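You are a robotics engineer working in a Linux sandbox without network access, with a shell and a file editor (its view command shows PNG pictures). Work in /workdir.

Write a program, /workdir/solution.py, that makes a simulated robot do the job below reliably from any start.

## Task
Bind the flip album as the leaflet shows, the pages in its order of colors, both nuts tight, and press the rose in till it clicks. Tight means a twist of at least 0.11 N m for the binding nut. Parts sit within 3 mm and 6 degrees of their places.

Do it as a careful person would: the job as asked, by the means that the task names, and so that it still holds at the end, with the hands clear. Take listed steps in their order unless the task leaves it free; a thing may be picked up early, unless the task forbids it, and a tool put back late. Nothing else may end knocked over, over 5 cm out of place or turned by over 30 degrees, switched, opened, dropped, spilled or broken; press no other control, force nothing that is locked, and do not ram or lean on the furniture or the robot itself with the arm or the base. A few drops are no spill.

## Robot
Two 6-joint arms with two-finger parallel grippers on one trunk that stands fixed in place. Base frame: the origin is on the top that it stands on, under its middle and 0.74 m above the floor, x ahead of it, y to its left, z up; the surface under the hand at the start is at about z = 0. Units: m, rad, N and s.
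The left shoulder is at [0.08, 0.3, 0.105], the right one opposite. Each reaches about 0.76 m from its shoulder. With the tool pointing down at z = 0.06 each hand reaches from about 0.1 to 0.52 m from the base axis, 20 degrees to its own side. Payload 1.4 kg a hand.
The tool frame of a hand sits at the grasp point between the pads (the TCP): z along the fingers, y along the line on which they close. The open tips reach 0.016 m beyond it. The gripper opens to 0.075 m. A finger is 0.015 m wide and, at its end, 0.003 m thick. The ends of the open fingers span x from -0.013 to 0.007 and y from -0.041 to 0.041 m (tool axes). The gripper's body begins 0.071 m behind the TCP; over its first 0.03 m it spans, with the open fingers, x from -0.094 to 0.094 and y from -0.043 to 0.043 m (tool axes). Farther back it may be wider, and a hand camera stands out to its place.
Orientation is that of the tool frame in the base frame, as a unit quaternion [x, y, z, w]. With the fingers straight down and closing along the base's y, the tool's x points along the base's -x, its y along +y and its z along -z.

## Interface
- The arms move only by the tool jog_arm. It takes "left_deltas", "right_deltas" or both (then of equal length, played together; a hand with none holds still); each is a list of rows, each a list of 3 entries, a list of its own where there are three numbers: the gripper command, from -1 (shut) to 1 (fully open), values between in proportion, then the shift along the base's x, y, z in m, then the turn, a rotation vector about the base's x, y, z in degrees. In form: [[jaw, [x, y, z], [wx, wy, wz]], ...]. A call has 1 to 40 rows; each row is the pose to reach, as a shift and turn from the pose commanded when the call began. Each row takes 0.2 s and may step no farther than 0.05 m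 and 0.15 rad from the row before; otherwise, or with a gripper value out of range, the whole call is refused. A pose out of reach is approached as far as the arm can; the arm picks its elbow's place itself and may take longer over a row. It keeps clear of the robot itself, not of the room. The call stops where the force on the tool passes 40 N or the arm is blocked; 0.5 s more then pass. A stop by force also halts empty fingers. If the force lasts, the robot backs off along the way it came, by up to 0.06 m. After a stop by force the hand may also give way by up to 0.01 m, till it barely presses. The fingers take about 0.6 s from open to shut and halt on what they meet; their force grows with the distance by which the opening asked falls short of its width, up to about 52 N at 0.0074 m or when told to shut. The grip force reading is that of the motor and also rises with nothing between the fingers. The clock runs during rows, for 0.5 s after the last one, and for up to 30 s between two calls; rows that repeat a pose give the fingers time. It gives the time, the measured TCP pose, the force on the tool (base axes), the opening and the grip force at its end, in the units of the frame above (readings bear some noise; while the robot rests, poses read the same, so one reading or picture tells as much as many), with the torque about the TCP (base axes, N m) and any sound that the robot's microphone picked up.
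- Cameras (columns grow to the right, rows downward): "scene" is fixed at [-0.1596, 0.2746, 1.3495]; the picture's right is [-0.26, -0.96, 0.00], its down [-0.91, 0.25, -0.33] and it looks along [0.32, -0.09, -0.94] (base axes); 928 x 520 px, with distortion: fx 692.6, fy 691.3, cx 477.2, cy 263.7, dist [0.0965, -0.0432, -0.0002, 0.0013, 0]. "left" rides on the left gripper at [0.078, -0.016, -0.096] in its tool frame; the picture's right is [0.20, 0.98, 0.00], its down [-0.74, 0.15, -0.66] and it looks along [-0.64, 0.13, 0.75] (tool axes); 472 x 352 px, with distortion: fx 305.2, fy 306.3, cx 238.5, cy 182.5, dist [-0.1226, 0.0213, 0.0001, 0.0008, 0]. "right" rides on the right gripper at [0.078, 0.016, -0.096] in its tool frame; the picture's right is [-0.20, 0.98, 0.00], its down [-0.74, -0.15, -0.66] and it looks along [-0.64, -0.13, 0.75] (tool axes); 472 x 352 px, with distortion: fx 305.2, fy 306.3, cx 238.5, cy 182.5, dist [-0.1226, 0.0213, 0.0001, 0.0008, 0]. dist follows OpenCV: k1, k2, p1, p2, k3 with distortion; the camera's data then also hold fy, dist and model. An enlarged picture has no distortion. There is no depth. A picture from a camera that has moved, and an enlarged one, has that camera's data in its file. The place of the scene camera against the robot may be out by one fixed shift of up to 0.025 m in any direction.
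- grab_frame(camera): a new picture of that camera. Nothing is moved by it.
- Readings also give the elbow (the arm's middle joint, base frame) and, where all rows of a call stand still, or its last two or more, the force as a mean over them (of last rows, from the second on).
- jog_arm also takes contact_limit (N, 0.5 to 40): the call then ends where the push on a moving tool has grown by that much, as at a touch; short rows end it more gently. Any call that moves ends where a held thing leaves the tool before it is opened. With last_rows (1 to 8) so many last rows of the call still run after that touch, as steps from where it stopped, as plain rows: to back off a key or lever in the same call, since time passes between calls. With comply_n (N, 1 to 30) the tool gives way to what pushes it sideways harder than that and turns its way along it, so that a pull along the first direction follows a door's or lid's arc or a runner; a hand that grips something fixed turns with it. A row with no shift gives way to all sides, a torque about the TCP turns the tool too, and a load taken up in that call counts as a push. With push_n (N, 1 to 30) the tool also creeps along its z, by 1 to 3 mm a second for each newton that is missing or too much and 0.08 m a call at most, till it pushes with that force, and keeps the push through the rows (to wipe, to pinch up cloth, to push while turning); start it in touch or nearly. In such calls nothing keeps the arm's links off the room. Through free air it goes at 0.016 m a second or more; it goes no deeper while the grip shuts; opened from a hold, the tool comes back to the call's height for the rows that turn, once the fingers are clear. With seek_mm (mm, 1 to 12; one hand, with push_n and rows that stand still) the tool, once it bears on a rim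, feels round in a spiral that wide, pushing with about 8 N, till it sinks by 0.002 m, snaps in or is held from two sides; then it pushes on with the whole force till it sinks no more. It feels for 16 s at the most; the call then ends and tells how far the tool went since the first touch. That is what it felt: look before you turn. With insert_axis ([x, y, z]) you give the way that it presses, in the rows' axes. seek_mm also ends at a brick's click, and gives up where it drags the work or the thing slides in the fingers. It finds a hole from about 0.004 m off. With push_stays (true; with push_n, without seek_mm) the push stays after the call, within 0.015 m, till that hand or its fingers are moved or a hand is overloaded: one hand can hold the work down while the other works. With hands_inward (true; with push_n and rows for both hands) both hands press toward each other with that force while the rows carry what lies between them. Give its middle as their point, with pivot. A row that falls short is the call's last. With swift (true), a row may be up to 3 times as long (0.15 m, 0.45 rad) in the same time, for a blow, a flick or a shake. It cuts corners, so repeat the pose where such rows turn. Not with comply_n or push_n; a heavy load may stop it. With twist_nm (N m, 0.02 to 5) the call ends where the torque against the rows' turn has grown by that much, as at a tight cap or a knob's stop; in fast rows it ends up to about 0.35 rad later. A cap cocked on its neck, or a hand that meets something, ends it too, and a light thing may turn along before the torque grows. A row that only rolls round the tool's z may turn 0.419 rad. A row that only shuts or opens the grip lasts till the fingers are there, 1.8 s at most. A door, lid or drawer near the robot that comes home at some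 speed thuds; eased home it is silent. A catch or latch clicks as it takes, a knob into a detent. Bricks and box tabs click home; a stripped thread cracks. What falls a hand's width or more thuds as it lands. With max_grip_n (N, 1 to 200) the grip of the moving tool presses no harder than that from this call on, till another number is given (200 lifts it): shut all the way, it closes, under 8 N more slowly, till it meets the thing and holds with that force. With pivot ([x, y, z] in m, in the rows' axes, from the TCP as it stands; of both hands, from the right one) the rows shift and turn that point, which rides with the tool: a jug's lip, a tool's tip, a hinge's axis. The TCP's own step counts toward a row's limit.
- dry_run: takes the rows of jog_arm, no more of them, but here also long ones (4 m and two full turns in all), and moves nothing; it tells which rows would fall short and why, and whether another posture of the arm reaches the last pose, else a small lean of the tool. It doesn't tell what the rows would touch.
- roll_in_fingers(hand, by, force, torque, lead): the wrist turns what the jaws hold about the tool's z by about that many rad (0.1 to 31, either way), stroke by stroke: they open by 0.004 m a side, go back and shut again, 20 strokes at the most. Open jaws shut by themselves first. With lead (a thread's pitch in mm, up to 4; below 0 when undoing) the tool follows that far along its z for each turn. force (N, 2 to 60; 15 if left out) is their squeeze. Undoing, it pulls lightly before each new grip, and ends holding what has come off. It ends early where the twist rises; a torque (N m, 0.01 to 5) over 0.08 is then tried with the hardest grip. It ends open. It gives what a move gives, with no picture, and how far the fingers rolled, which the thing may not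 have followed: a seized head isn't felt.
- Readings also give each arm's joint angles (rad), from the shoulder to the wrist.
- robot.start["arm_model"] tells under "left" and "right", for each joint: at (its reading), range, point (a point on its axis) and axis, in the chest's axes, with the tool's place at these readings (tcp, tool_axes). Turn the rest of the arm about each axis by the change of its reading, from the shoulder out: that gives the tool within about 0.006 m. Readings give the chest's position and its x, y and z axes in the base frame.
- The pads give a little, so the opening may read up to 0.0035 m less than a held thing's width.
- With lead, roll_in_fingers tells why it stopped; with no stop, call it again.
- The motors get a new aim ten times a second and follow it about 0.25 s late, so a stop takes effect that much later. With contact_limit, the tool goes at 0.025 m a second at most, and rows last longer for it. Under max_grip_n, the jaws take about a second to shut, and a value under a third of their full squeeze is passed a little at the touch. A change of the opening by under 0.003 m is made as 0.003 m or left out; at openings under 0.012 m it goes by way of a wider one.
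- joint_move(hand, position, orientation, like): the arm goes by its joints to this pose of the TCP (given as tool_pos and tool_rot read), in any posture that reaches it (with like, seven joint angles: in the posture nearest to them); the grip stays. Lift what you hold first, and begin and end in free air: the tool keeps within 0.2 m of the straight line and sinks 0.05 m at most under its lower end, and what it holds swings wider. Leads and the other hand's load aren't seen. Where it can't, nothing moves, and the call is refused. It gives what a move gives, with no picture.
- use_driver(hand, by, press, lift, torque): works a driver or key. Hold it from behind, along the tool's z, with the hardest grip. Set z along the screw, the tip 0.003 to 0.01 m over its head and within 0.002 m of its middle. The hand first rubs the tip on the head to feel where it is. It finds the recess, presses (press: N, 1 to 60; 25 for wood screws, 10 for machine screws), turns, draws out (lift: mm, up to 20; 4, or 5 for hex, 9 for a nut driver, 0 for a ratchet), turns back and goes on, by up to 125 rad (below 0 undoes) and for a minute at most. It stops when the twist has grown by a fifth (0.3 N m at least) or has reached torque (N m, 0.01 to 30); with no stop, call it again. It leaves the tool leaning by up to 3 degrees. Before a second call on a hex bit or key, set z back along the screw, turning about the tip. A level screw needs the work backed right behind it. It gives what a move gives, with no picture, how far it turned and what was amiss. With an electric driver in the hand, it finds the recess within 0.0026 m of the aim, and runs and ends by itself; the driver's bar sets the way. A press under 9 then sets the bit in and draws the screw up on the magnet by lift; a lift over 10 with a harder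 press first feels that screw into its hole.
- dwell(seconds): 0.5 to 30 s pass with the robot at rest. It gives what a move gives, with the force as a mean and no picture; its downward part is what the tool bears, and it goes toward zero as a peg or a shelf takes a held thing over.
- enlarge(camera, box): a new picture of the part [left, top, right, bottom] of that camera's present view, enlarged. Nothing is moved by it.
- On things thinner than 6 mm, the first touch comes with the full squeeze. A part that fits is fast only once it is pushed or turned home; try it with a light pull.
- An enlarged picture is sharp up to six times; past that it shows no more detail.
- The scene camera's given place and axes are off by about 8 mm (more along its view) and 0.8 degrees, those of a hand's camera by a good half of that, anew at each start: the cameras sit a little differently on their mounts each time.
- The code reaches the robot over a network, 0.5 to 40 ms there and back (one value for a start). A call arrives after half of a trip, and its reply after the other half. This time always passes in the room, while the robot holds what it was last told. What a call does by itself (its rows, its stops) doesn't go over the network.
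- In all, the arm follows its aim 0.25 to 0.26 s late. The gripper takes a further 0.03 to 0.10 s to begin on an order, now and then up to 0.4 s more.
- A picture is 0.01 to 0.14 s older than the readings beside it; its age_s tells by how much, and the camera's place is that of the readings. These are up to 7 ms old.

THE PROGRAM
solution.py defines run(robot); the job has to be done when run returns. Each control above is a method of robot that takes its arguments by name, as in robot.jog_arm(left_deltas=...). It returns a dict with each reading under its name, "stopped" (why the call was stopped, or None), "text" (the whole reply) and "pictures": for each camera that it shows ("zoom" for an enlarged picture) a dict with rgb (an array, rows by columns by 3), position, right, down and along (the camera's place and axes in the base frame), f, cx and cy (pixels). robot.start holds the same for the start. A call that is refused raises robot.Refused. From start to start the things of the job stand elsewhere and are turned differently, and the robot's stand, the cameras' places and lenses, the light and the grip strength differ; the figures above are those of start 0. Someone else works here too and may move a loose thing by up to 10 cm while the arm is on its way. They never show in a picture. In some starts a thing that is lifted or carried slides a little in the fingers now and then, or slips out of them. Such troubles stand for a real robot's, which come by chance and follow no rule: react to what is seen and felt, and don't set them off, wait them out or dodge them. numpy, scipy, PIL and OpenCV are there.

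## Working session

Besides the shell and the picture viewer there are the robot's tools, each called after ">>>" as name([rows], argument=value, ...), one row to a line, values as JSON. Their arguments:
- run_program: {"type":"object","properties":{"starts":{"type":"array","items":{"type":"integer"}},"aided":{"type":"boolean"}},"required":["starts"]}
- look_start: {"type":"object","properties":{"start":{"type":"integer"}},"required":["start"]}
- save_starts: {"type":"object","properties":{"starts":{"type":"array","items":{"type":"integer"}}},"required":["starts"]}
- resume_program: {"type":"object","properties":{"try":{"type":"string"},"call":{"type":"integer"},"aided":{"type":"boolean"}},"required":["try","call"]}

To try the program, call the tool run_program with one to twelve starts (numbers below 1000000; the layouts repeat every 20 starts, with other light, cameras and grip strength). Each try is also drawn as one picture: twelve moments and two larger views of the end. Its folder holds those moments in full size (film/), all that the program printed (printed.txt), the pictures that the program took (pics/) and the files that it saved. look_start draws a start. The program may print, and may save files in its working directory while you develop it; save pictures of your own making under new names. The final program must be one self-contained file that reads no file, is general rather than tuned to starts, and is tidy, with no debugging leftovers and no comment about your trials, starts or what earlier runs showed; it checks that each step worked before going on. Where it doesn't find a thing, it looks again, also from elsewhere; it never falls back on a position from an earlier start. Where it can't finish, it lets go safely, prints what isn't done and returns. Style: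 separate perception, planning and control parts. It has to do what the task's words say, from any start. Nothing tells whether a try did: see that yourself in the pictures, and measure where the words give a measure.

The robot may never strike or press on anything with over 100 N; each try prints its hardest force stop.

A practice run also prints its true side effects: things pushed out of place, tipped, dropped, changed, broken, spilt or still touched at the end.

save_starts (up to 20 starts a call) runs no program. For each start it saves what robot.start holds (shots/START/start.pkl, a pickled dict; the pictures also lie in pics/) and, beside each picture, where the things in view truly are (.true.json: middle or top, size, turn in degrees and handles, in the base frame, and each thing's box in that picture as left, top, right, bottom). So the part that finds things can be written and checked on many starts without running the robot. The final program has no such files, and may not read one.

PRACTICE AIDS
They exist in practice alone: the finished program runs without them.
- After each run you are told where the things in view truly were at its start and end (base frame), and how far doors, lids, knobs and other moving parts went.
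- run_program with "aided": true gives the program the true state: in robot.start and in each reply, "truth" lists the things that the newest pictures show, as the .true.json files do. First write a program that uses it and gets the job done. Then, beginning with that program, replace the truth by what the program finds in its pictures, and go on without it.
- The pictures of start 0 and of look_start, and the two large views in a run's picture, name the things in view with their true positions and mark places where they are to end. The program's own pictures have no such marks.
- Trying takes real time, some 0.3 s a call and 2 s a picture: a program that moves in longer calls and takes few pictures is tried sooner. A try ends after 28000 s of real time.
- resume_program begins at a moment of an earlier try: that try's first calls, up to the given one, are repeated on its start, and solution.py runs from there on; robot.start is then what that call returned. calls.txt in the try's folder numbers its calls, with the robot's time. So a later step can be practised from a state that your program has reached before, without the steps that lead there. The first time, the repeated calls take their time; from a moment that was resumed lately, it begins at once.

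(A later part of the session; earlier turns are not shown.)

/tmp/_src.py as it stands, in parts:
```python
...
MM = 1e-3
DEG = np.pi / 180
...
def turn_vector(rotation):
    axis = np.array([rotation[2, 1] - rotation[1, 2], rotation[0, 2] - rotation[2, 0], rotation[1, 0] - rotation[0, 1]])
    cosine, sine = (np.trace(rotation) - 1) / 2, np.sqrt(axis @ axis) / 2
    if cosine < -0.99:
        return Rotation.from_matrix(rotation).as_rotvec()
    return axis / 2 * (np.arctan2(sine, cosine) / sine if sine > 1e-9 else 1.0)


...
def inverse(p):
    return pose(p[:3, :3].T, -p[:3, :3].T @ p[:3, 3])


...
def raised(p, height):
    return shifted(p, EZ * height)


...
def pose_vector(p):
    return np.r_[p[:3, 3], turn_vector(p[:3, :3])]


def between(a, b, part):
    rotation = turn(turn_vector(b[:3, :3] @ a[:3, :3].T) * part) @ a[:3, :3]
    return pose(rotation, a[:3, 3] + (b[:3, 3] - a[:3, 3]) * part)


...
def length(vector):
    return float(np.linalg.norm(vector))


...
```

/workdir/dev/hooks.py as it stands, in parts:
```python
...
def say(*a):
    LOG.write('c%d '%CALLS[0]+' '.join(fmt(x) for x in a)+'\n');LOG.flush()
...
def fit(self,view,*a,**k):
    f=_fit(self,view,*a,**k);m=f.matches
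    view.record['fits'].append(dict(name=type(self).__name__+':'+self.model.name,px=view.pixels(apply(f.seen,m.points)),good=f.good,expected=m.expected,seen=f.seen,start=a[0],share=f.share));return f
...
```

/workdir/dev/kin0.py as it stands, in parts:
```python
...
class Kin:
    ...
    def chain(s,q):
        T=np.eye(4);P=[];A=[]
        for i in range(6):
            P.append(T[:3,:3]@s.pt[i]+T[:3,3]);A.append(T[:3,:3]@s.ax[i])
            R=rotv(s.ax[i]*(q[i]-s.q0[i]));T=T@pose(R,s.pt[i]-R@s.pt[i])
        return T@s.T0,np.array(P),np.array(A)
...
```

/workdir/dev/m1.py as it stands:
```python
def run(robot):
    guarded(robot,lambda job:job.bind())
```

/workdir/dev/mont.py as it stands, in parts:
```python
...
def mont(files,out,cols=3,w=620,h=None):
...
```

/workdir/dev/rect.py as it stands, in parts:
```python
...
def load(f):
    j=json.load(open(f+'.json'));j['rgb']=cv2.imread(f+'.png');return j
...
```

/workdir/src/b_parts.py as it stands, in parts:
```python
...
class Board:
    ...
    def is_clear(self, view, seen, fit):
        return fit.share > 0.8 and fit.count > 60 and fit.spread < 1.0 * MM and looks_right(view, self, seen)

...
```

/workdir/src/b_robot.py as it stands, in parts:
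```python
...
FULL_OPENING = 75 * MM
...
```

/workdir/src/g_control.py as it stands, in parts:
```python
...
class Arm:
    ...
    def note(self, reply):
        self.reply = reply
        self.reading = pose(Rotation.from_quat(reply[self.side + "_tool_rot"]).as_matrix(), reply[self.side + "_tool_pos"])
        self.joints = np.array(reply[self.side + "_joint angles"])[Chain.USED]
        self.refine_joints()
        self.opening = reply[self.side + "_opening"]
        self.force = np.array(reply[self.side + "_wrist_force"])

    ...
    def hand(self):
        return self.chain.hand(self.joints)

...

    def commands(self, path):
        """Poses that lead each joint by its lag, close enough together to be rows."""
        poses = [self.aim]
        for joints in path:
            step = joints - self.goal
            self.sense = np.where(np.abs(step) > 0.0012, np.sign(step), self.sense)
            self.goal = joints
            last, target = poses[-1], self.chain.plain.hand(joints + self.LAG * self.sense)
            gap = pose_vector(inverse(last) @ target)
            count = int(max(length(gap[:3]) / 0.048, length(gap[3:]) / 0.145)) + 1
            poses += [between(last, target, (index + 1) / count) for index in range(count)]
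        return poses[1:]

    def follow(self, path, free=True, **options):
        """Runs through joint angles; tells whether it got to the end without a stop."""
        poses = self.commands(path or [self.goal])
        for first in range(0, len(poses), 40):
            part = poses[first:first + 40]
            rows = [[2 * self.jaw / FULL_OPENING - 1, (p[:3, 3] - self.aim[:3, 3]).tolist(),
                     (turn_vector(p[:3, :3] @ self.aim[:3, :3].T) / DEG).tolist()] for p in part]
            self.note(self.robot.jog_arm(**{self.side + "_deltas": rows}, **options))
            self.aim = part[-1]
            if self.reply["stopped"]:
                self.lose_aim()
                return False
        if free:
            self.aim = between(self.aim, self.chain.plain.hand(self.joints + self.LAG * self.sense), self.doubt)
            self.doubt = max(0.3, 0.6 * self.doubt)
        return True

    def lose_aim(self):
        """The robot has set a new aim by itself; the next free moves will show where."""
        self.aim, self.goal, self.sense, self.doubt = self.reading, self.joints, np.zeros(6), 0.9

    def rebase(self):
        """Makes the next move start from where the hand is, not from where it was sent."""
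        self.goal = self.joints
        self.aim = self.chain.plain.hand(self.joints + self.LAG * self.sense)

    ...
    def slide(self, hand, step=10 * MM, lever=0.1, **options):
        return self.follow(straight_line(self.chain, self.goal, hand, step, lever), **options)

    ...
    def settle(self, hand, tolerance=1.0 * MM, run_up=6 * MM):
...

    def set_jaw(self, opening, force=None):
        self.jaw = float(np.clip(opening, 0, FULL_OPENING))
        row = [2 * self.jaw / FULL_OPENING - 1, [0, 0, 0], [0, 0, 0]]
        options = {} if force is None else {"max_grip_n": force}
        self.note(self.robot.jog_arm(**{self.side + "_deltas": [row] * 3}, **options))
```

```bash
cd /workdir && cat src/h_job.py dev/hooks.py dev/show.py dev/load.py dev/build.sh dev/mont.py
```

```text
# ----------------------------------------------------------------------------------------------- the job

PAGE_ORDER = ("pink", "yellow", "green", "blue", "purple")
LAYERS = [name for page in PAGE_ORDER for name in ("spacer", page)] + ["front"]
# Where each arm looks first: radius, bearing and roll of the hand in degrees.
SURVEY = {"left": [(0.40, -15, 0), (0.50, -42, 0), (0.40, -58, 0), (0.34, -55, -70), (0.25, -48, 0), (0.17, -45, 0),
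                   (0.25, -10, 0), (0.30, 5, 70), (0.40, 25, 0), (0.18, 50, 0), (0.38, 55, 0)],
          "right": [(0.44, -2, 0), (0.42, 18, 0), (0.45, 42, 0), (0.36, 58, 50), (0.36, 48, -60), (0.24, 45, 0),
                    (0.20, 100, 0), (0.22, 5, 0)]}
HELD_PRIOR = pose_information(4 * MM, 0.7 * MM, 3 * MM, 2 * DEG, 8 * DEG, 1.5 * DEG)


class Unfinished(Exception):
    """A step failed for good."""


class Slipped(Exception):
    """The part is no longer in the hand."""


class Job:
    def __init__(self, robot):
        self.left, self.right = Arm(robot, "left"), Arm(robot, "right")
        self.calibration = Calibration([self.left, self.right])
        self.world = World()
        self.album = None

    # Looking

    def look_at(self, arm, target, distance=0.27, roll=0.0):
        points, obstacles = hand_points(FULL_OPENING), self.world.obstacles()
        joints = viewpoint(arm.chain, arm.mount, target, distance, roll, points, obstacles)
        if joints is None:
            return None
        arm.jaw = FULL_OPENING
        arm.travel(joints, points, obstacles)
        return arm.look()

    def survey(self):
        views = {}
        for arm in (self.left, self.right):
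            looks = [self.look_at(arm, arm.chain.around(radius, bearing * DEG, 0.01), roll=roll * DEG)
                     for radius, bearing, roll in SURVEY[arm.side]]
            views[arm] = [view for view in looks if view is not None]
            arm.mount = inverse(locate_mount(views[arm], arm.given_mount).seen)
            for view in views[arm]:
                arm.update(view)
        for arm in views:
            for view in views[arm]:
                for fit in find_boards(view, PAGE_ORDER + ("front",), slack=3):
                    if fit.extent > 0.55:
                        self.calibration.add(arm, fit, REST_TOP, reach=0.1)
        self.calibration.solve((300, 100, 30, 10, 5))
        self.calibration.clear()
        fits = [(arm, fit) for arm in views for view in views[arm] for fit in find_boards(view, BOARDS)]
        for arm, fit in fits:
            if fit.model.name != "back":
                self.calibration.add(arm, fit, REST_TOP, reach=15 * MM)
        self.calibration.solve((10, 4, 4))
        for _, fit in sorted(fits, key=lambda entry: entry[1].spread):
            self.take_note(fit)

    def take_note(self, fit):
        board, known = fit.model, self.world.named(fit.model.name)
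        if len(known) >= max(1, LAYERS.count(board.name)) or any(length(thing.position - fit.world[:3, 3]) < 15 * MM for thing in known):
            return
        if board.name == "back":
            self.album = Album(fit.world)
            self.world.things.append(self.album)
            return
        self.world.things.append(Thing(board, fit.world))
        if abs(fit.world[2, 3] - REST_TOP) < 4 * MM:
            self.world.fixed += rest_boxes(board, levelled(fit.world, REST_TOP))

    def sight(self, arm, thing, view, reaches=(8, 5, 3, 2)):
        """Updates a thing's place from a picture; tells whether the picture shows it."""
        expected = inverse(view.camera) @ thing.place
        fit = thing.fit(view, expected, reaches, information=lying_prior(1))
        if not thing.is_clear(fit):
            return False
        if thing is not self.album and abs(fit.world[2, 3] - REST_TOP) < 3 * MM:
            self.calibration.add(arm, fit, REST_TOP)
            self.calibration.solve((4,))
        thing.place, thing.last_fit = fit.world, fit
        return True

    # Picking and putting

    def pick(self, arm, thing, suits):
        """Takes a thing with a grip that suits what comes next, and lifts it a little."""
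        for _ in range(6):
            obstacles = self.world.obstacles(thing)
            grip = choose_grip(arm.chain, board_grips(thing.model, thing.place), thing.place, obstacles, suits)
            if grip is None:
                raise Unfinished(f"no way to take hold of the {thing.model.name}")
            hand = thing.place @ grip.hand
            above = raised(hand, 70 * MM if thing is self.album else 45 * MM)
            arm.jaw = grip.opening
            arm.travel(arm.chain.nearest(above, arm.chain.solve(hand), lever=0.02)[0], hand_points(grip.opening), self.world.obstacles())
            before = thing.place
            if not self.sight(arm, thing, arm.look()):
                raise Unfinished("lost " + thing.model.name)
            if gap_between(before, thing.place) > 8 * MM:
                continue
            hand = thing.place @ grip.hand
            arm.slide(raised(hand, 20 * MM))
            arm.settle(hand, run_up=8 * MM)
            arm.set_jaw(0, grip.force)
            say("grip", thing.model.name, grip.cost, arm.opening, arm.reply[arm.side + "_grip_force"], pose_vector(inverse(hand) @ arm.hand))
            if abs(arm.opening - grip.width + 1.5 * MM) < 3 * MM:
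                arm.held = inverse(grip.hand)
                arm.slide(raised(hand, 15 * MM), step=5 * MM)
                return grip
            self.let_go(arm, grip.opening)
        raise Unfinished(f"could not pick up the {thing.model.name}")

    def let_go(self, arm, opening, rise=20 * MM):
        arm.set_jaw(opening)
        arm.slide(raised(arm.hand, rise), step=6 * MM, lever=0.03)

    def carry(self, arm, thing, place, height=SAFE_HEIGHT):
        joints = arm.chain.solve(place @ inverse(arm.held))
        if joints is None:
            raise Unfinished(f"cannot bring the {thing.model.name} to its place")
        points = np.vstack([hand_points(FULL_OPENING), apply(arm.held, thing.points())])
        if not arm.travel(joints, points, self.world.obstacles(thing), height):
            raise Slipped

    def measure_held(self, arm, thing, view):
        fit = thing.fit(view, inverse(arm.mount) @ arm.held, (7, 4, 2.5, 2), information=HELD_PRIOR)
        say("held", fit.share, fit.count, pose_vector(inverse(arm.held) @ arm.mount @ fit.seen))
        if not thing.is_clear(fit):
            raise Slipped
        arm.held = arm.mount @ fit.seen
        return fit

    def put(self, arm, thing, place, grip):
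        self.carry(arm, thing, raised(place, 20 * MM), height=45 * MM)
        self.measure_held(arm, thing, arm.look())
        arm.ease_to(raised(place, 4 * MM) @ inverse(arm.held))
        arm.slide(raised(place, -0.5 * MM) @ inverse(arm.held), step=1.5 * MM, free=False)
        thing.place = place
        self.let_go(arm, grip.opening)

    # The album

    def album_site(self):
        """On the mat between the page rests, with the spine away from the left arm."""
        pages = np.mean([thing.position for thing in self.world.things if thing.model.name in PAGE_ORDER + ("front",)], 0)
        spacers = np.mean([thing.position for thing in self.world.named("spacer")], 0)
        site = pages + unit(pages - spacers) * 68 * MM
        return flat_pose(site[0], site[1], MAT_TOP, self.left.chain.bearing(site) - np.pi / 2)

    def reaches(self, arm, place, grip, *left_out, lift=15 * MM):
        return can_work_at(arm.chain, place @ grip.hand, grip.opening, self.world.obstacles(*left_out), lift) is not None

    def set_up_album(self):
        arm, site = self.left, self.album_site()
        grip = self.pick(arm, self.album, lambda grip: self.reaches(arm, site, grip, self.album))
        self.put(arm, self.album, site, grip)
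        self.view_album()

    def view_album(self):
        arm = self.left
        points = hand_points(FULL_OPENING)
        arm.jaw = FULL_OPENING
        arm.follow(climb(arm.chain, arm.goal, points, max(SAFE_HEIGHT, self.album.position[2] + self.album.top + 40 * MM)) + [])
        ok = self.sight(arm, self.album, arm.look())
        fit = self.album.last_fit
        say("album", ok, fit.share, fit.count, self.album.position, turn_vector(self.album.place[:3, :3]) / DEG, tilt_of(self.album.place) / DEG)

    def seats(self, board, z):
        """The poses in which a board is on the posts at a height."""
        seat = self.album.place @ self.album.seat(board, z)
        return [seat, seat @ flat_pose(0, 0, 0, np.pi)] if board.name == "spacer" else [seat]

    def stack(self, thing):
        arm, album, board = self.left, self.album, thing.model

        def seat_for(grip):
            lift = POST_TOP + 14 * MM - album.top
            for index, seat in enumerate(self.seats(board, album.top)):
                if self.reaches(arm, seat, grip, album, thing, lift=lift):
                    return index
            return None

        grip = self.pick(arm, thing, lambda grip: seat_for(grip) is not None)
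        way = seat_for(grip)
        album.place = album.last_fit.world

        def over(z):
            return self.seats(board, z)[way]

        def measure():
            view = arm.look()
            held = self.measure_held(arm, thing, view)
            hidden = view.hidden.copy()
            view.hide(apply(held.seen, thing.points()), 4, hidden)
            fit = album.fit(view, inverse(view.camera) @ album.place, (4, 2.5, 2), hidden, information=pose_information(1 * MM, 1 * MM, 0.5 * MM, 0.2 * DEG, 0.2 * DEG, 0.5 * DEG))
            say("  album", fit.share, fit.count, pose_vector(inverse(album.place) @ fit.world))
            album.place = fit.world
            offsets = apply(inverse(over(POST_TOP)) @ held.world, board.holes()) - board.holes()
            say("  offsets", offsets.ravel() * 1e3)
            return offsets

        self.carry(arm, thing, over(POST_TOP + 12 * MM))
        measure()
        for _ in range(6):
            arm.ease_to(over(POST_TOP + 3 * MM) @ inverse(arm.held))
            offsets = measure()
            if np.linalg.norm(offsets[:, :2], axis=1).max() < 0.8 * MM:
                break
            arm.doubt = max(arm.doubt, 0.5)
        arm.rebase()
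        arm.slide(raised(arm.hand, -offsets[:, 2].max() - 7 * MM), step=1.5 * MM, free=False)
        measure()
        tips = lowest(over(0) @ inverse(arm.held), hand_points(grip.width)) - album.position[2]
        floor = album.top + (4 * MM if board.name == "spacer" else 0)
        arm.slide(over(floor - tips + 0.5 * MM) @ inverse(arm.held), step=3 * MM, free=False)
        measure()
        arm.set_jaw(grip.width + 10 * MM)
        album.add(board)
        self.world.things.remove(thing)
        self.view_album()

    def bind(self):
        self.survey()
        self.set_up_album()
        for name in LAYERS:
            self.stack(min(self.world.named(name), key=lambda thing: -thing.position[1]))


import pickle, traceback, time, os
LOG=open('log.txt','w');PICS=[0]
def fmt(x):
    if isinstance(x,np.ndarray):
        if x.shape==(6,) and getattr(fmt,'pose',True) and np.abs(x[:3]).max()<.05: return '(%.1f %.1f %.1f | %.1f %.1f %.1f)'%(*x[:3]*1e3,*x[3:]/DEG)
        return '['+' '.join('%.4g'%round(v,4 if np.abs(x).max()<.7 else 1) for v in x.ravel())+']'
    if isinstance(x,(float,np.floating)): return '%.4g'%x
    return str(x)
def say(*a):
    LOG.write('c%d '%CALLS[0]+' '.join(fmt(x) for x in a)+'\n');LOG.flush()
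CALLS=[0];RECORD=[]
class Spy:
    def __init__(s,robot): s._r=robot;s.start=robot.start;s.Refused=robot.Refused;s.truth={}
    def __getattr__(s,name):
        f=getattr(s._r,name)
        def g(**k):
            r=f(**k);CALLS[0]+=1
            extra={a:b for a,b in r.items() if a not in s.start and a not in('taken','truth') and 'allow' not in a}
            if r['stopped'] or extra: say('!!',name,r['stopped'],str(extra)[:400])
            if 'truth' in r and r.get('pictures'): s.truth=r['truth']
            return r
        return g
_look=Arm.look
def look(self):
    v=_look(self);v.call=CALLS[0];RECORD.append(dict(call=CALLS[0],side=self.side,joints=v.joints,opening=v.opening,camera=v.camera,mount=self.mount,errors=self.chain.errors,held=self.held,fits=[],truth=self.robot.truth));v.record=RECORD[-1];return v
Arm.look=look
_fit=Thing.fit
def fit(self,view,*a,**k):
    f=_fit(self,view,*a,**k);m=f.matches
    view.record['fits'].append(dict(name=type(self).__name__+':'+self.model.name,px=view.pixels(apply(f.seen,m.points)),good=f.good,expected=m.expected,seen=f.seen,start=a[0],share=f.share));return f
Thing.fit=fit
def guarded(robot,body):
    job=Job(Spy(robot))
    try: body(job)
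    except Exception:
        t=traceback.format_exc();say(t);print(t[-300:])
    pickle.dump(RECORD,open('record.pkl','wb'))
    return job
import sys,pickle,glob,cv2,numpy as np
sys.path.insert(0,'/workdir/dev')
from mont import mont
run=sys.argv[1];R={r['call']:r for r in pickle.load(open(run+'/record.pkl','rb'))};ims=[];W=int(sys.argv[2])
for c in map(int,sys.argv[3:]):
    k=max(x for x in R if x<=c);r=R[k];f=glob.glob(run+'/pics/%03d_*.png'%k)[0]
    im=cv2.resize((255*(cv2.imread(f)/255.)**.8).astype(np.uint8),None,fx=2,fy=2,interpolation=cv2.INTER_CUBIC)
    for F in r['fits']:
        for p,g,e in zip(F['px'],F['good'],F['expected']):
            if e: cv2.circle(im,tuple(((p+.5)*2-.5).round().astype(int)),2 if W<700 else 1,(0,255,0) if g else (0,0,255),-1)
    cv2.putText(im,str(k),(4,30),0,1,(0,255,255),2);ims.append(im)
mont(ims,'/workdir/v/a.png',min(len(ims),max(1,1420//W)),W)
import glob, pickle, sys, os, json, time
sys.path.insert(0,'/workdir/dev')
from mont import mont
_src=''.join(open(f).read() for f in sorted(glob.glob('/workdir/src/[a-y]_*.py')))
open('/tmp/_src.py','w').write(_src)
exec(compile(_src,'/tmp/_src.py','exec'))
np.set_printoptions(suppress=True,linewidth=200,precision=2)
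cv2.setNumThreads(1)
def draw(view,fits,z=2,gamma=1.0):
    im=cv2.resize((255*(view.rgb[...,::-1]/255.)**gamma).astype(np.uint8),None,fx=z,fy=z,interpolation=cv2.INTER_CUBIC)
    for c in cv2.findContours(view.hidden,cv2.RETR_LIST,cv2.CHAIN_APPROX_SIMPLE)[0]: cv2.polylines(im,[c*z],True,(255,128,0),1)
    for f in fits:
        m=f.matches;P=view.pixels(apply(f.seen,m.points))
        for p,t,w,g,e in zip(P,m.targets,m.weights,f.good,m.expected):
            if e: cv2.circle(im,tuple((((t if g else p)+.5)*z-.5).round().astype(int)),1,(0,255,0) if g else (0,0,255),-1)
    return im
def truth_of(k):
    out=[]
    for f in sorted(glob.glob('/workdir/shots/%d/pics/*.true.json'%(k%20))):
        d=json.load(open(f));d=d if isinstance(d,list) else d['things']
        for t in d:
            if not any(t['name']==u['name'] and t['centre']==u['centre'] for u in out): out.append(t)
    return out
class Replay:
    def __init__(s,D): s.start=D['start'];s.pic=None
    def grab_frame(s,camera): return {'pictures':{camera:s.pic}}
def replay(run):
    D=pickle.load(open(run+'/out.pkl','rb'));rb=Replay(D);arms={s:Arm(rb,s) for s in('left','right')};views=[]
    for o in D['out']:
        a=arms[o['side']];a.note(o['last']);rb.pic=o['pic'];v=a.look();v.tag=o['tag'];v.arm=a;views.append(v)
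    return D,arms,views
def calibrated(run):
    from cal1 import layout
    D,arms,views=replay(run);C=pickle.load(open(run+'/cal.pkl','rb'))
    for s,a in arms.items():
        a.mount=C[s][0];a.chain.adopt(C[s][1])
        for v in views:
            if v.arm is a: a.update(v)
    if 'G' not in C:
        lay=dict(layout(D['truth']));F=[f for v in views[:10] for f in find_boards(v,['yellow','purple','green','front','blue'])]
        A=np.array([complex(*lay[f.model.name][:2,3]) for f in F]);B=np.array([complex(*f.world[:2,3]) for f in F]);z=((B-B.mean())*np.conj(A-A.mean())).sum();z/=abs(z);t=B.mean()-z*A.mean()
        C['G']=flat_pose(t.real,t.imag,0,np.angle(z));C['boards']=[(n,C['G']@W) for n,W in layout(D['truth'])];pickle.dump(C,open(run+'/cal.pkl','wb'))
    D['G']=C['G'];D['boards']=C['boards']
    return D,arms,views
#!/bin/bash
cd /workdir; if [ -z "$1" ]; then cat src/[a-z]_*.py > solution.py; else cat src/[a-y]_*.py dev/hooks.py $1 > solution.py; fi; python3 -m py_compile solution.py && wc -l solution.py
import sys, cv2, numpy as np, os
def mont(files,out,cols=3,w=620,h=None):
    ims=[cv2.imread(f) if isinstance(f,str) else f for f in files]
    ims=[cv2.resize(i,(w,int(w*i.shape[0]/i.shape[1])),interpolation=cv2.INTER_CUBIC if w>i.shape[1] else cv2.INTER_AREA) for i in ims]
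    h=max(i.shape[0] for i in ims);rows=(len(ims)+cols-1)//cols
    M=np.zeros((rows*h,cols*w,3),np.uint8)
    for k,i in enumerate(ims):
        if isinstance(files[k],str): cv2.putText(i,os.path.basename(files[k])[:-4],(4,16),0,0.5,(0,255,255),1)
        M[k//cols*h:k//cols*h+i.shape[0],k%cols*w:k%cols*w+w]=i
    cv2.imwrite(out,M)
if __name__=='__main__': mont(sys.argv[4:],sys.argv[1],int(sys.argv[2]),int(sys.argv[3]))
```

```bash
cd /workdir && python3 dev/show.py runs/010_start12 700 44 46 52 54 60 && ls runs/010_start12 runs/010_start12/pics | head -60; tail -25 runs/010_start12/calls.txt | cut -c1-150
```

```text
36 47.4 s grab_frame
37 51.5 s jog_arm
38 51.5 s grab_frame
39 71.0 s jog_arm
40 71.0 s grab_frame
41 72.6 s jog_arm
42 74.3 s jog_arm
43 76.5 s jog_arm
44 77.8 s jog_arm
45 81.1 s jog_arm
46 81.1 s grab_frame
47 82.9 s jog_arm
48 84.0 s jog_arm
49 85.3 s jog_arm
50 86.7 s jog_arm
51 88.0 s jog_arm
52 88.0 s grab_frame
53 92.4 s jog_arm
54 92.4 s grab_frame
55 93.5 s jog_arm
56 95.3 s jog_arm
57 97.4 s jog_arm
58 99.5 s jog_arm
59 104.7 s jog_arm
60 104.7 s grab_frameTraceback (most recent call last):
  File "/workdir/dev/show.py", line 6, in <module>
    k=max(x for x in R if x<=c);r=R[k];f=glob.glob(run+'/pics/%03d_*.png'%k)[0]
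                                         ~~~~~~~~~~~~~~~~~~~~~~~~~~~~~~~~~~~^^^
IndexError: list index out of range
```

View /workdir/v/a.png

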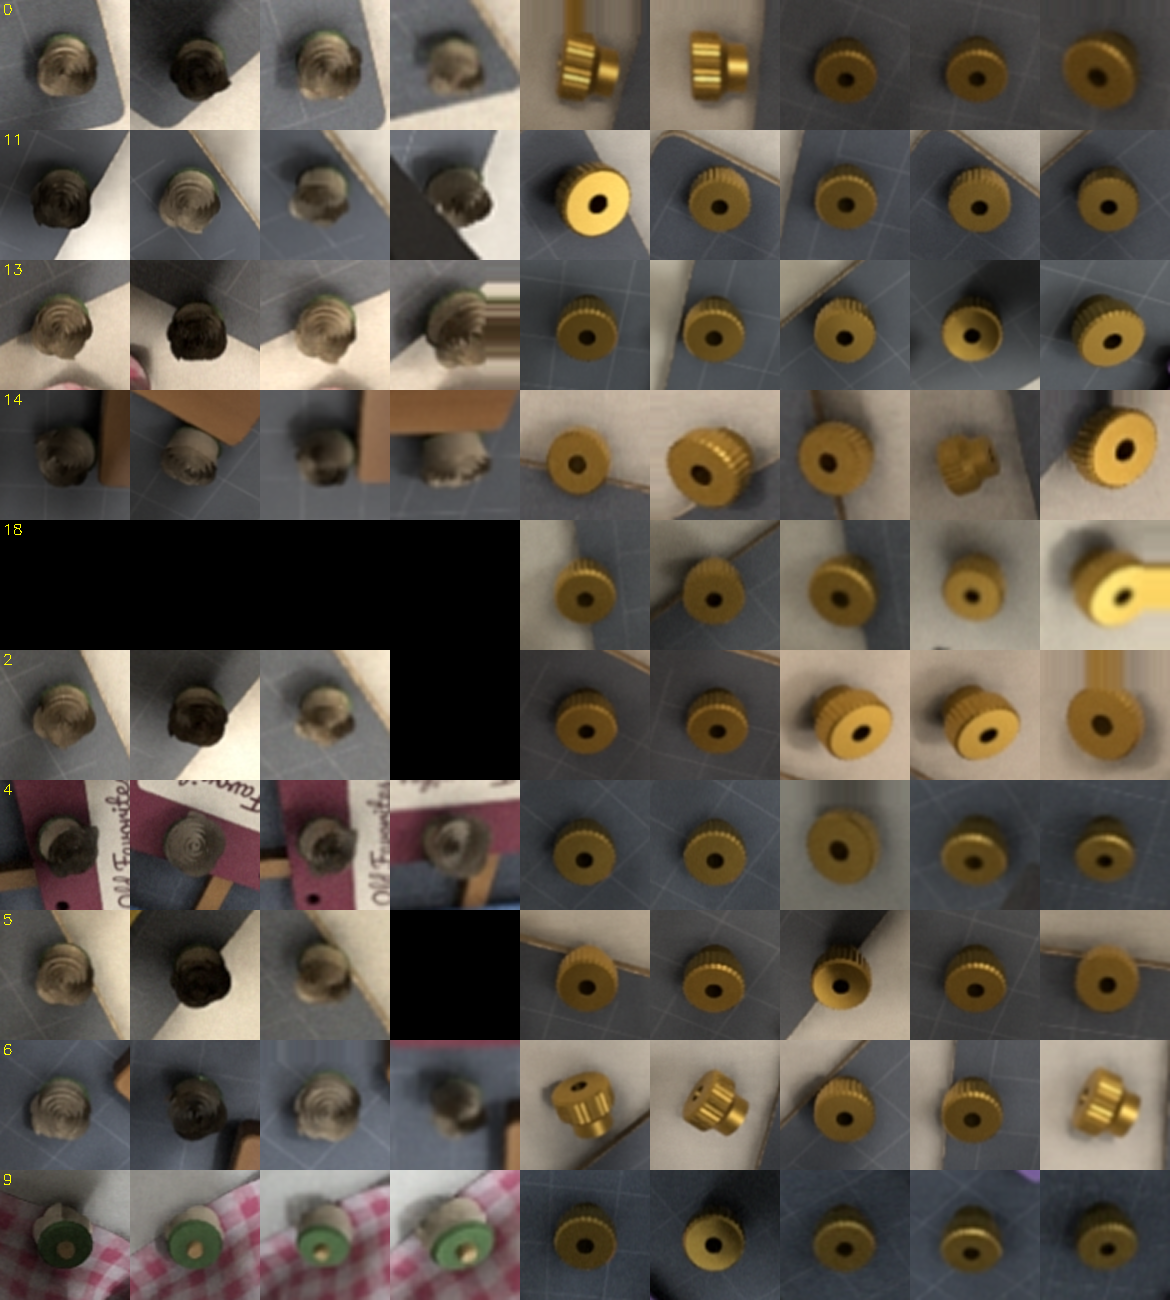

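```bash
cd /workdir && ls runs/010_start12 runs/010_start12/pics | tr '\n' ' '; cat runs/010_start12/printed.txt | head -20
```

```text
runs/010_start12: calls.txt film film.png log.txt pics printed.txt record.pkl solution.py  runs/010_start12/pics: 000_left.json 000_left.png 000_right.json 000_right.png 000_scene.json 000_scene.png 002_left.json 002_left.png 004_left.json 004_left.png 007_left.json 007_left.png 009_left.json 009_left.png 012_left.json 012_left.png 014_left.json 014_left.png 016_left.json 016_left.png 019_left.json 019_left.png 021_left.json 021_left.png 024_left.json 024_left.png 026_left.json 026_left.png 028_right.json 028_right.png 031_right.json 031_right.png 033_right.json 033_right.png 036_right.json 036_right.png 039_right.json 039_right.png 041_right.json 041_right.png 043_right.json 043_right.png 046_right.json 046_right.png 049_left.json 049_left.png 056_left.json 056_left.png 064_left.json 064_left.png 066_left.json 066_left.png 074_left.json 074_left.png ^^^^^^^^^^^^^^^^^^^^^^^^^^^^^^^^^^^^^^^^^^^^^^^^^^^^
  File "solution.py", line 1315, in stack
    measure()
    ~~~~~~~^^
  File "solution.py", line 1304, in measure
    held = self.measure_held(arm, thing, view)
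  File "solution.py", line 1241, in measure_held
    raise Slipped
<run_path>.Slipped
```

```bash
cd /workdir && cat > dev/show.py <<'E'
import sys,pickle,glob,cv2,os,numpy as np
sys.path.insert(0,'/workdir/dev')
from mont import mont
run=sys.argv[1];L=pickle.load(open(run+'/record.pkl','rb'));R={r['call']:r for r in L};ims=[];W=int(sys.argv[2])
files=sorted([f for f in glob.glob(run+'/pics/*_left.png')+glob.glob(run+'/pics/*_right.png')],key=lambda f:int(os.path.basename(f).split('_')[0]))[-len(L):]
F_={r['call']:f for r,f in zip(L,files)}
for c in map(int,sys.argv[3:]):
    k=max(x for x in R if x<=c);r=R[k];f=F_[k]
    im=cv2.resize((255*(cv2.imread(f)/255.)**.8).astype(np.uint8),None,fx=2,fy=2,interpolation=cv2.INTER_CUBIC)
    for F in r['fits']:
        for p,g,e in zip(F['px'],F['good'],F['expected']):
            if e: cv2.circle(im,tuple(((p+.5)*2-.5).round().astype(int)),2 if W<700 else 1,(0,255,0) if g else (0,0,255),-1)
    cv2.putText(im,str(k),(4,30),0,1,(0,255,255),2);ims.append(im)
mont(ims,'/workdir/v/a.png',min(len(ims),max(1,1420//W)),W)
E
python3 dev/show.py runs/010_start12 700 46 52 54 60
```

```text
(no output)
```

View /workdir/v/a.png

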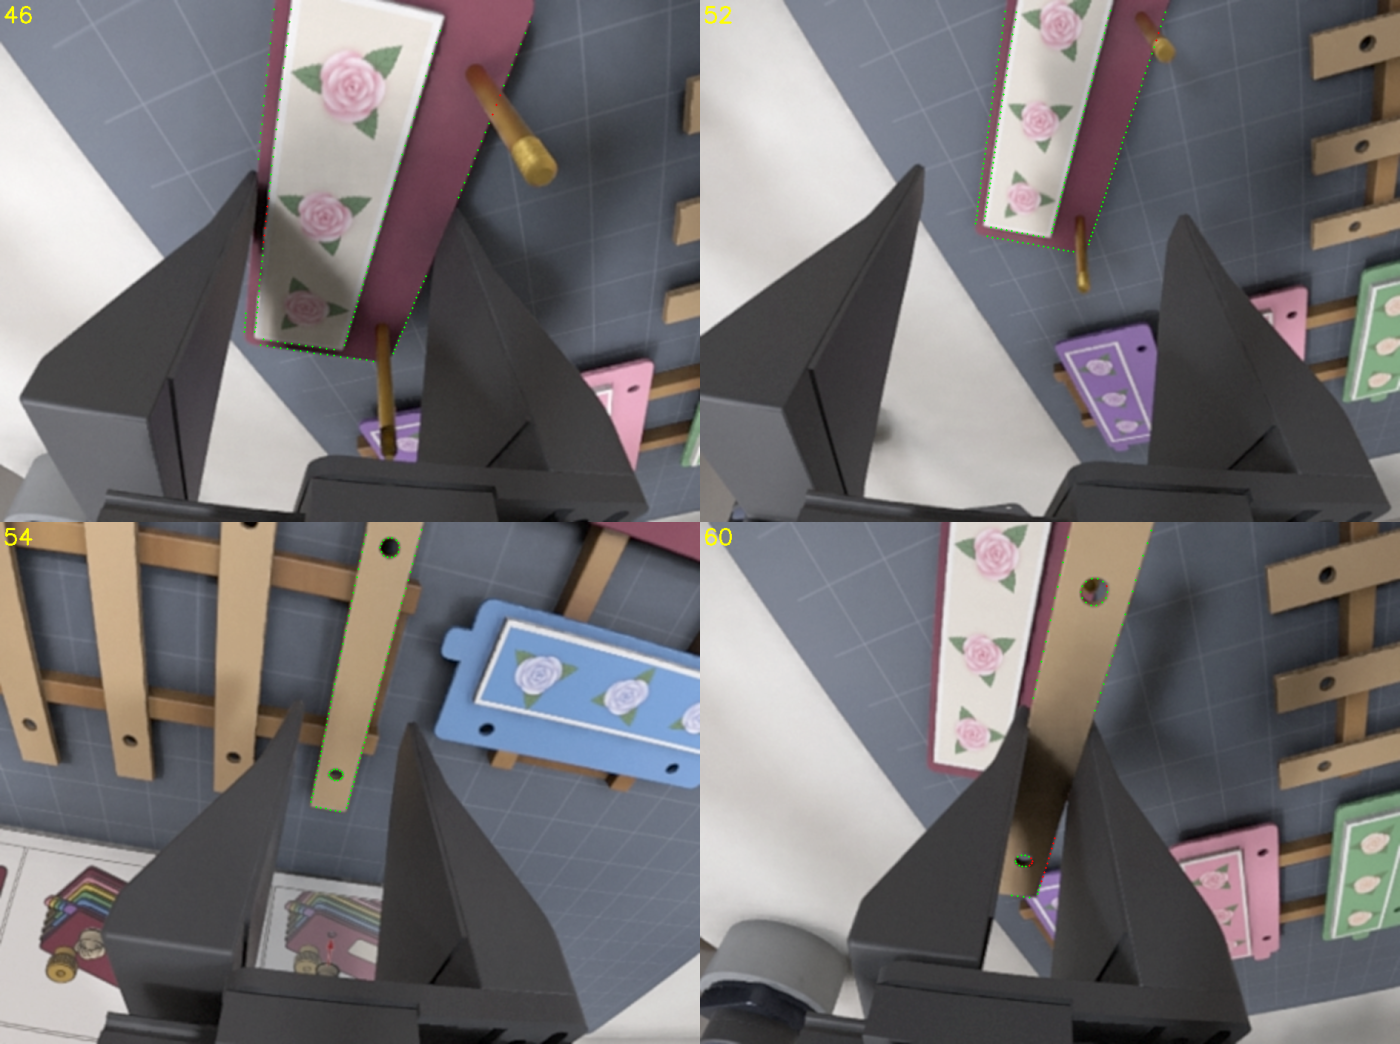

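```bash
cd /workdir && python3 - <<'E'
import re
p='src/g_control.py';s=open(p).read()
s=s[:s.index("    def set_jaw")]+'''    def set_jaw(self, opening, force=None):
        """Moves the fingers, with the joints' lead taken back so that the hand stays where it is."""
        self.jaw = float(np.clip(opening, 0, FULL_OPENING))
        self.goal, self.sense = self.joints, np.zeros(6)
        self.follow([self.goal] * 3, free=False, **({} if force is None else {"max_grip_n": force}))


'''
open(p,'w').write(s)
p='src/h_job.py';s=open(p).read()
s=s.replace('''        if not thing.is_clear(fit):
            raise Slipped
        arm.held''','''        if fit.share < 0.65 or fit.count < 35 or fit.spread > 1.2 * MM:
            raise Slipped
        arm.held''')
s=s.replace('''            arm.set_jaw(0, grip.force)
''','''            say("settled", pose_vector(inverse(hand) @ arm.hand))
            arm.set_jaw(0, grip.force)
''')
open(p,'w').write(s)
p='dev/hooks.py';s=open(p).read()
s=s.replace("and 'allow' not in a}","and 'allow' not in a and 'mean' not in a}")
open(p,'w').write(s)
E
dev/build.sh dev/m1.py
```

```text
1381 solution.py
```

>>> run_program(starts=[12], aided=true)

```text
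start 12: the program ran to its end; ended at 84 s after 48 calls; force stops 0; side effects: none; picture: runs/011_start12/film.png
truly, at the start (base frame, m): back cover middle [0.278, 0.164, 0.033], turned -72.0 degrees; spacer strip middle [0.443, 0.248, 0.017], turned -1.0 degrees; album page middle [0.342, -0.025, 0.019], turned -91.0 degrees; spacer strip middle [0.442, 0.205, 0.017], turned -1.0 degrees; album page middle [0.264, 0.347, 0.019], turned -91.0 degrees; spacer strip middle [0.441, 0.162, 0.017], turned -1.0 degrees; album page middle [0.428, -0.027, 0.019], turned -91.0 degrees; spacer strip middle [0.44, 0.119, 0.017], turned -1.0 degrees; album page middle [0.436, 0.343, 0.019], turned -91.0 degrees; spacer strip middle [0.439, 0.076, 0.017], turned -1.0 degrees; album page middle [0.256, -0.023, 0.017], turned -91.0 degrees; front cover middle [0.35, 0.349, 0.017], turned -91.0 degrees; binding nut middle [0.313, -0.169, 0.015], turned -33.0 degrees; binding nut middle [0.207, -0.183, 0.015], turned -75.0 degrees; paper rose middle [0.336, 0.432, 0.016], turned -133.0 degrees; page rest middle [0.35, 0.349, 0.011], turned -91.0 degrees
truly, at the end (base frame, m): back cover middle [0.275, 0.167, 0.033], turned -119.0 degrees; spacer strip middle [0.443, 0.248, 0.017], turned -1.0 degrees; album page middle [0.342, -0.025, 0.019], turned -91.0 degrees; spacer strip middle [0.442, 0.205, 0.017], turned -1.0 degrees; album page middle [0.264, 0.347, 0.019], turned -91.0 degrees; spacer strip middle [0.441, 0.162, 0.017], turned -1.0 degrees; album page middle [0.428, -0.027, 0.019], turned -91.0 degrees; spacer strip middle [0.44, 0.119, 0.017], turned -1.0 degrees; album page middle [0.436, 0.343, 0.019], turned -91.0 degrees; spacer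 strip middle [0.439, 0.076, 0.017], turned -1.0 degrees; album page middle [0.256, -0.023, 0.017], turned -91.0 degrees; binding nut middle [0.313, -0.169, 0.015], turned -33.0 degrees; binding nut middle [0.207, -0.183, 0.015], turned -75.0 degrees; spacer rest middle [0.441, 0.162, 0.011], turned -91.0 degrees; page rest middle [0.35, 0.349, 0.011], turned -91.0 degrees; page rest middle [0.342, -0.021, 0.011], turned -91.0 degrees
rip)
    ~~~~~~~~^^^^^^^^^^^^^^^^^^^^^^^^^^^^^
  File "solution.py", line 1247, in put
    self.carry(arm, thing, raised(place, 20 * MM), height=45 * MM)
    ~~~~~~~~~~^^^^^^^^^^^^^^^^^^^^^^^^^^^^^^^^^^^^^^^^^^^^^^^^^^^^
  File "solution.py", line 1236, in carry
    raise Slipped
<run_path>.Slipped
```

```bash
cd /workdir && cat runs/011_start12/log.txt | head -8 | cut -c1-600; tail -8 runs/011_start12/calls.txt | cut -c1-200
```

```text
c45 settled (1.5 0.7 -1.1 | 0.0 0.3 -0.2)
c46 grip back 3 0.0562 0.1 (1.6 0.7 -1.2 | 0.0 0.3 -0.2)
c48 !! jog_arm stopped in row 13 (left hand): the held thing left the tool; the commanded pose is now the measured one {'stopped in row 13 (left hand)': 'the held thing left the tool; the commanded pose is now the measured one'}
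c48 Traceback (most recent call last):
  File "solution.py", line 1375, in guarded
    try: body(job)
         ~~~~^^^^^
  File "solution.py", line 1381, in <lambda>
41 71.5 s jog_arm
42 73.2 s jog_arm
43 75.0 s jog_arm
44 76.7 s jog_arm
45 78.4 s jog_arm
46 79.5 s jog_arm
47 80.7 s jog_arm
48 83.8 s jog_arm
```

```bash
cd /workdir && python3 - <<'E'
p='src/g_control.py';s=open(p).read()
s=s[:s.index("    def commands")]+'''    def commands(self, path):
        """Poses that lead each joint by its lag, close enough together to be rows."""
        poses = [self.aim]
        for joints in path:
            step = joints - self.goal
            self.sense = np.where(np.abs(step) > 0.0012, np.sign(step), self.sense)
            self.goal = joints
            last, target = poses[-1], self.chain.plain.hand(joints + self.LAG * self.sense)
            gap = pose_vector(inverse(last) @ target)
            count = int(max(length(gap[:3]) / 0.048, length(gap[3:]) / 0.145)) + 1
            poses += [between(last, target, (index + 1) / count) for index in range(count)]
        return poses[1:]

    def row(self, aim):
        return [2 * self.jaw / FULL_OPENING - 1, (aim[:3, 3] - self.aim[:3, 3]).tolist(),
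                (turn_vector(aim[:3, :3] @ self.aim[:3, :3].T) / DEG).tolist()]

    def jog(self, rows, aim, **options):
        """Tells whether the rows, which end at the aim, ran without a stop."""
        self.note(self.robot.jog_arm(**{self.side + "_deltas": rows}, **options))
        self.aim = aim
        if self.reply["stopped"]:
            self.lose_aim()
        return not self.reply["stopped"]

    def follow(self, path, free=True, **options):
        """Runs through joint angles; tells whether it got to the end without a stop."""
        poses = self.commands(path or [self.goal])
        for first in range(0, len(poses), 40):
            part = poses[first:first + 40]
            if not self.jog([self.row(aim) for aim in part], part[-1], **options):
                return False
        if free:
            self.aim = between(self.aim, self.chain.plain.hand(self.joints + self.LAG * self.sense), self.doubt)
            self.doubt = max(0.3, 0.6 * self.doubt)
        return True

'''+s[s.index("    def lose_aim"):s.index("    def set_jaw")]+'''    def lower(self, distance, step=1.5 * MM, **options):
        """Goes on straight down from where the hand is; it may come to rest on something."""
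        self.rebase()
        return self.slide(raised(self.hand, -distance), step, free=False, **options)

    def set_jaw(self, opening, force=None):
        """Moves the fingers, with the joints' lead taken back so that the hand stays where it is."""
        self.goal, self.sense = self.joints, np.zeros(6)
        aim = self.commands([self.goal])[-1]
        rows = [self.row(aim)]
        self.jaw = float(np.clip(opening, 0, FULL_OPENING))
        self.jog(rows + [self.row(aim)] * 3, aim, **({} if force is None else {"max_grip_n": force}))


'''
open(p,'w').write(s)
p='src/h_job.py';s=open(p).read()
s=s.replace('''            arm.settle(hand, run_up=8 * MM)
''','''            arm.settle(raised(hand, 3 * MM), run_up=8 * MM)
            arm.lower(arm.hand[2, 3] - hand[2, 3])
''')
s=s.replace('''        arm.rebase()
        arm.slide(raised(arm.hand, -offsets[:, 2].max() - 7 * MM), step=1.5 * MM, free=False)
''','''        arm.lower(offsets[:, 2].max() + 7 * MM)
''')
open(p,'w').write(s)
E
dev/build.sh dev/m1.py
```

```text
1395 solution.py
```

>>> run_program(starts=[12], aided=true)

```text
start 12: the program ran to its end; ended at 164 s after 107 calls; force stops 0; side effects: album page pink is still touched; picture: runs/012_start12/film.png
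truly, at the start (base frame, m): back cover middle [0.278, 0.164, 0.033], turned -72.0 degrees; spacer strip middle [0.443, 0.248, 0.017], turned -1.0 degrees; album page middle [0.342, -0.025, 0.019], turned -91.0 degrees; spacer strip middle [0.442, 0.205, 0.017], turned -1.0 degrees; album page middle [0.264, 0.347, 0.019], turned -91.0 degrees; spacer strip middle [0.441, 0.162, 0.017], turned -1.0 degrees; album page middle [0.428, -0.027, 0.019], turned -91.0 degrees; spacer strip middle [0.44, 0.119, 0.017], turned -1.0 degrees; album page middle [0.436, 0.343, 0.019], turned -91.0 degrees; spacer strip middle [0.439, 0.076, 0.017], turned -1.0 degrees; album page middle [0.256, -0.023, 0.017], turned -91.0 degrees; front cover middle [0.35, 0.349, 0.017], turned -91.0 degrees; binding nut middle [0.313, -0.169, 0.015], turned -33.0 degrees; binding nut middle [0.207, -0.183, 0.015], turned -75.0 degrees; paper rose middle [0.336, 0.432, 0.016], turned -133.0 degrees; page rest middle [0.35, 0.349, 0.011], turned -91.0 degrees
truly, at the end (base frame, m): back cover middle [0.277, 0.167, 0.033], turned -123.0 degrees; spacer strip middle [0.294, 0.156, 0.012], turned -123.0 degrees; album page middle [0.274, 0.166, 0.038], turned -123.0 degrees; spacer strip middle [0.442, 0.205, 0.017], turned -1.0 degrees; album page middle [0.264, 0.347, 0.019], turned -91.0 degrees; spacer strip middle [0.441, 0.162, 0.017], turned -1.0 degrees; album page middle [0.428, -0.027, 0.019], turned -91.0 degrees; spacer strip middle [0.44, 0.119, 0.017], turned -1.0 degrees; album page middle [0.436, 0.343, 0.019], turned -91.0 degrees; spacer strip middle [0.439, 0.076, 0.017], turned -1.0 degrees; album page middle [0.256, -0.023, 0.017], turned -91.0 degrees; binding nut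 middle [0.313, -0.169, 0.015], turned -33.0 degrees; binding nut middle [0.207, -0.183, 0.015], turned -75.0 degrees; spacer rest middle [0.441, 0.162, 0.011], turned -91.0 degrees; page rest middle [0.35, 0.349, 0.011], turned -91.0 degrees; page rest middle [0.342, -0.021, 0.011], turned -91.0 degrees
^^^^^^^^^^^^^^^^^^^^^^^^^^^^^^^^^^^^^^^^^^^^^^^^^^^^
  File "solution.py", line 1343, in stack
    measure()
    ~~~~~~~^^
  File "solution.py", line 1320, in measure
    held = self.measure_held(arm, thing, view)
  File "solution.py", line 1257, in measure_held
    raise Slipped
<run_path>.Slipped
```

```bash
cd /workdir && grep -v '^ ' runs/012_start12/log.txt | cut -c1-200
```

```text
c46 settled (0.5 0.0 -1.0 | -0.0 -0.0 -0.2)
c47 grip back 3 0.0554 14 (0.6 -0.0 -1.4 | -0.0 -0.0 -0.2)
c50 held 0.9454 162 (0.7 0.1 -1.6 | 0.4 0.2 -0.2)
c56 album True 0.9886 185 [0.2623 0.1644 0.006] [-0.7 -0.4 -123.9] 0.6775
c64 settled (1.5 -0.5 -0.4 | -0.3 0.2 0.0)
c65 grip spacer 3 0.0156 16.2 (0.9 -0.5 -1.0 | -0.2 0.1 0.0)
c68 held 0.9074 69 (0.2 -0.0 0.6 | 0.3 0.4 -0.3)
c68   album 1 118 (0.1 0.3 0.1 | 0.0 -0.0 -0.1)
c68   offsets [0.4 0.7 11.9 0.4 -0.2 12.3]
c70 held 0.9097 71 (-0.0 0.1 0.0 | -0.1 -0.0 0.1)
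c70   album 1 115 (-0.4 0.5 -0.1 | 0.0 0.0 0.1)
c70   offsets [-1.4 -0.6 4.3 -1.4 -0.6 4.7]
c72 held 0.9074 69 (-0.1 -0.0 0.1 | -1.0 0.1 0.0)
c72   album 1 117 (-0.3 -0.4 -0.1 | 0.0 0.0 -0.0)
c72   offsets [-1.3 0.1 6 -1.3 0 6.2]
c74 held 0.8565 65 (-0.0 -0.1 -0.0 | -0.2 0.1 -0.1)
c74   album 1 120 (-0.2 -0.0 0.0 | 0.0 0.0 0.0)
c74   offsets [-0.5 0.3 4.5 -0.5 0.6 4.8]
c76 held 0.875 66 (-0.0 0.1 0.1 | 0.2 -0.1 0.1)
c76   album 1 118 (0.3 0.2 0.0 | 0.0 -0.0 -0.0)
c76   offsets [-1.2 -0.3 2.2 -1.2 0.1 2.4]
c78 held 0.8819 67 (0.0 -0.0 -0.0 | -0.0 -0.0 -0.1)
c78   album 1 120 (-0.0 0.1 0.0 | 0.0 0.0 0.0)
c78   offsets [-0.8 1.5 3.5 -0.8 1 3.7]
c80 held 0.875 66 (-0.0 -0.0 0.1 | 0.3 0.1 0.0)
c80   album 1 116 (-0.0 -0.2 0.1 | 0.0 0.0 0.0)
c80   offsets [-0.9 -0.6 3.9 -0.9 -0.6 3.8]
c82 held 0.7181 62 (-0.2 0.0 0.0 | 0.6 0.7 -0.2)
c82   album 1 114 (-0.5 0.0 -0.1 | 0.0 0.0 -0.0)
c82   offsets [-0.1 0.3 -7.6 -0.1 0.1 -8.9]
c84 held 0.7262 56 (-0.3 0.1 0.2 | -0.2 0.1 0.1)
c84   album 1 99 (-0.0 0.7 -0.2 | 0.1 0.0 0.1)
c84   offsets [1.7 0.3 -41.6 1.7 0.3 -41.9]
c87 album True 0.9376 197 [0.2622 0.1666 0.0086] [-0 0 -123.6] 0.03526
c95 settled (1.1 -1.4 -1.3 | 0.1 0.5 -0.1)
c96 grip pink 3 0.0558 9.2 (1.3 -0.8 -1.4 | 0.1 0.5 -0.1)
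c99 held 0.8471 258 (1.4 0.0 -1.4 | -0.0 -0.3 -0.3)
c99   album 0 0 (-0.0 -0.0 0.0 | -0.0 0.0 -0.0)
c99   offsets [-0.8 1.7 7.7 -0.8 1.6 8.9]
c101 held 0.8547 258 (0.0 0.0 -0.0 | 0.0 -0.0 0.0)
c101   album 0 0 (-0.0 -0.0 0.0 | -0.0 -0.0 -0.0)
c101   offsets [-1.5 -0.4 0.8 -1.5 -0.6 1]
c103 held 0.8549 257 (-0.0 -0.0 0.0 | 0.0 0.0 -0.0)
c103   album 0 0 (-0.0 -0.0 0.0 | -0.0 0.0 -0.0)
c103   offsets [-0.5 -0 5 -0.5 0.3 5.2]
c105 held 0.8551 259 (0.0 -0.0 0.0 | -0.0 -0.0 -0.0)
c105   album 0 0 (-0.0 -0.0 0.0 | -0.0 -0.0 -0.0)
c105   offsets [-0.8 -0.1 -3.1 -0.8 0.3 -2.8]
c106 !! jog_arm stopped in row 8 (left hand): the held thing left the tool; the commanded pose is now the measured one {'stopped in row 8 (left hand)': 'the held thing left the tool; the commanded pos
c107 held 0.4 104 (3.3 1.7 -9.0 | 6.5 -6.0 -0.1)
c107 Traceback (most recent call last):
<run_path>.Slipped
```

```bash
cd /workdir && python3 dev/show.py runs/012_start12 470 82 84 87 99 105 107; ls runs/012_start12/film
```

```text
00_0s.png
01_12s.png
02_26s.png
03_37s.png
04_48s.png
05_76s.png
06_89s.png
07_100s.png
08_117s.png
09_132s.png
10_148s.png
11_164s.png
```

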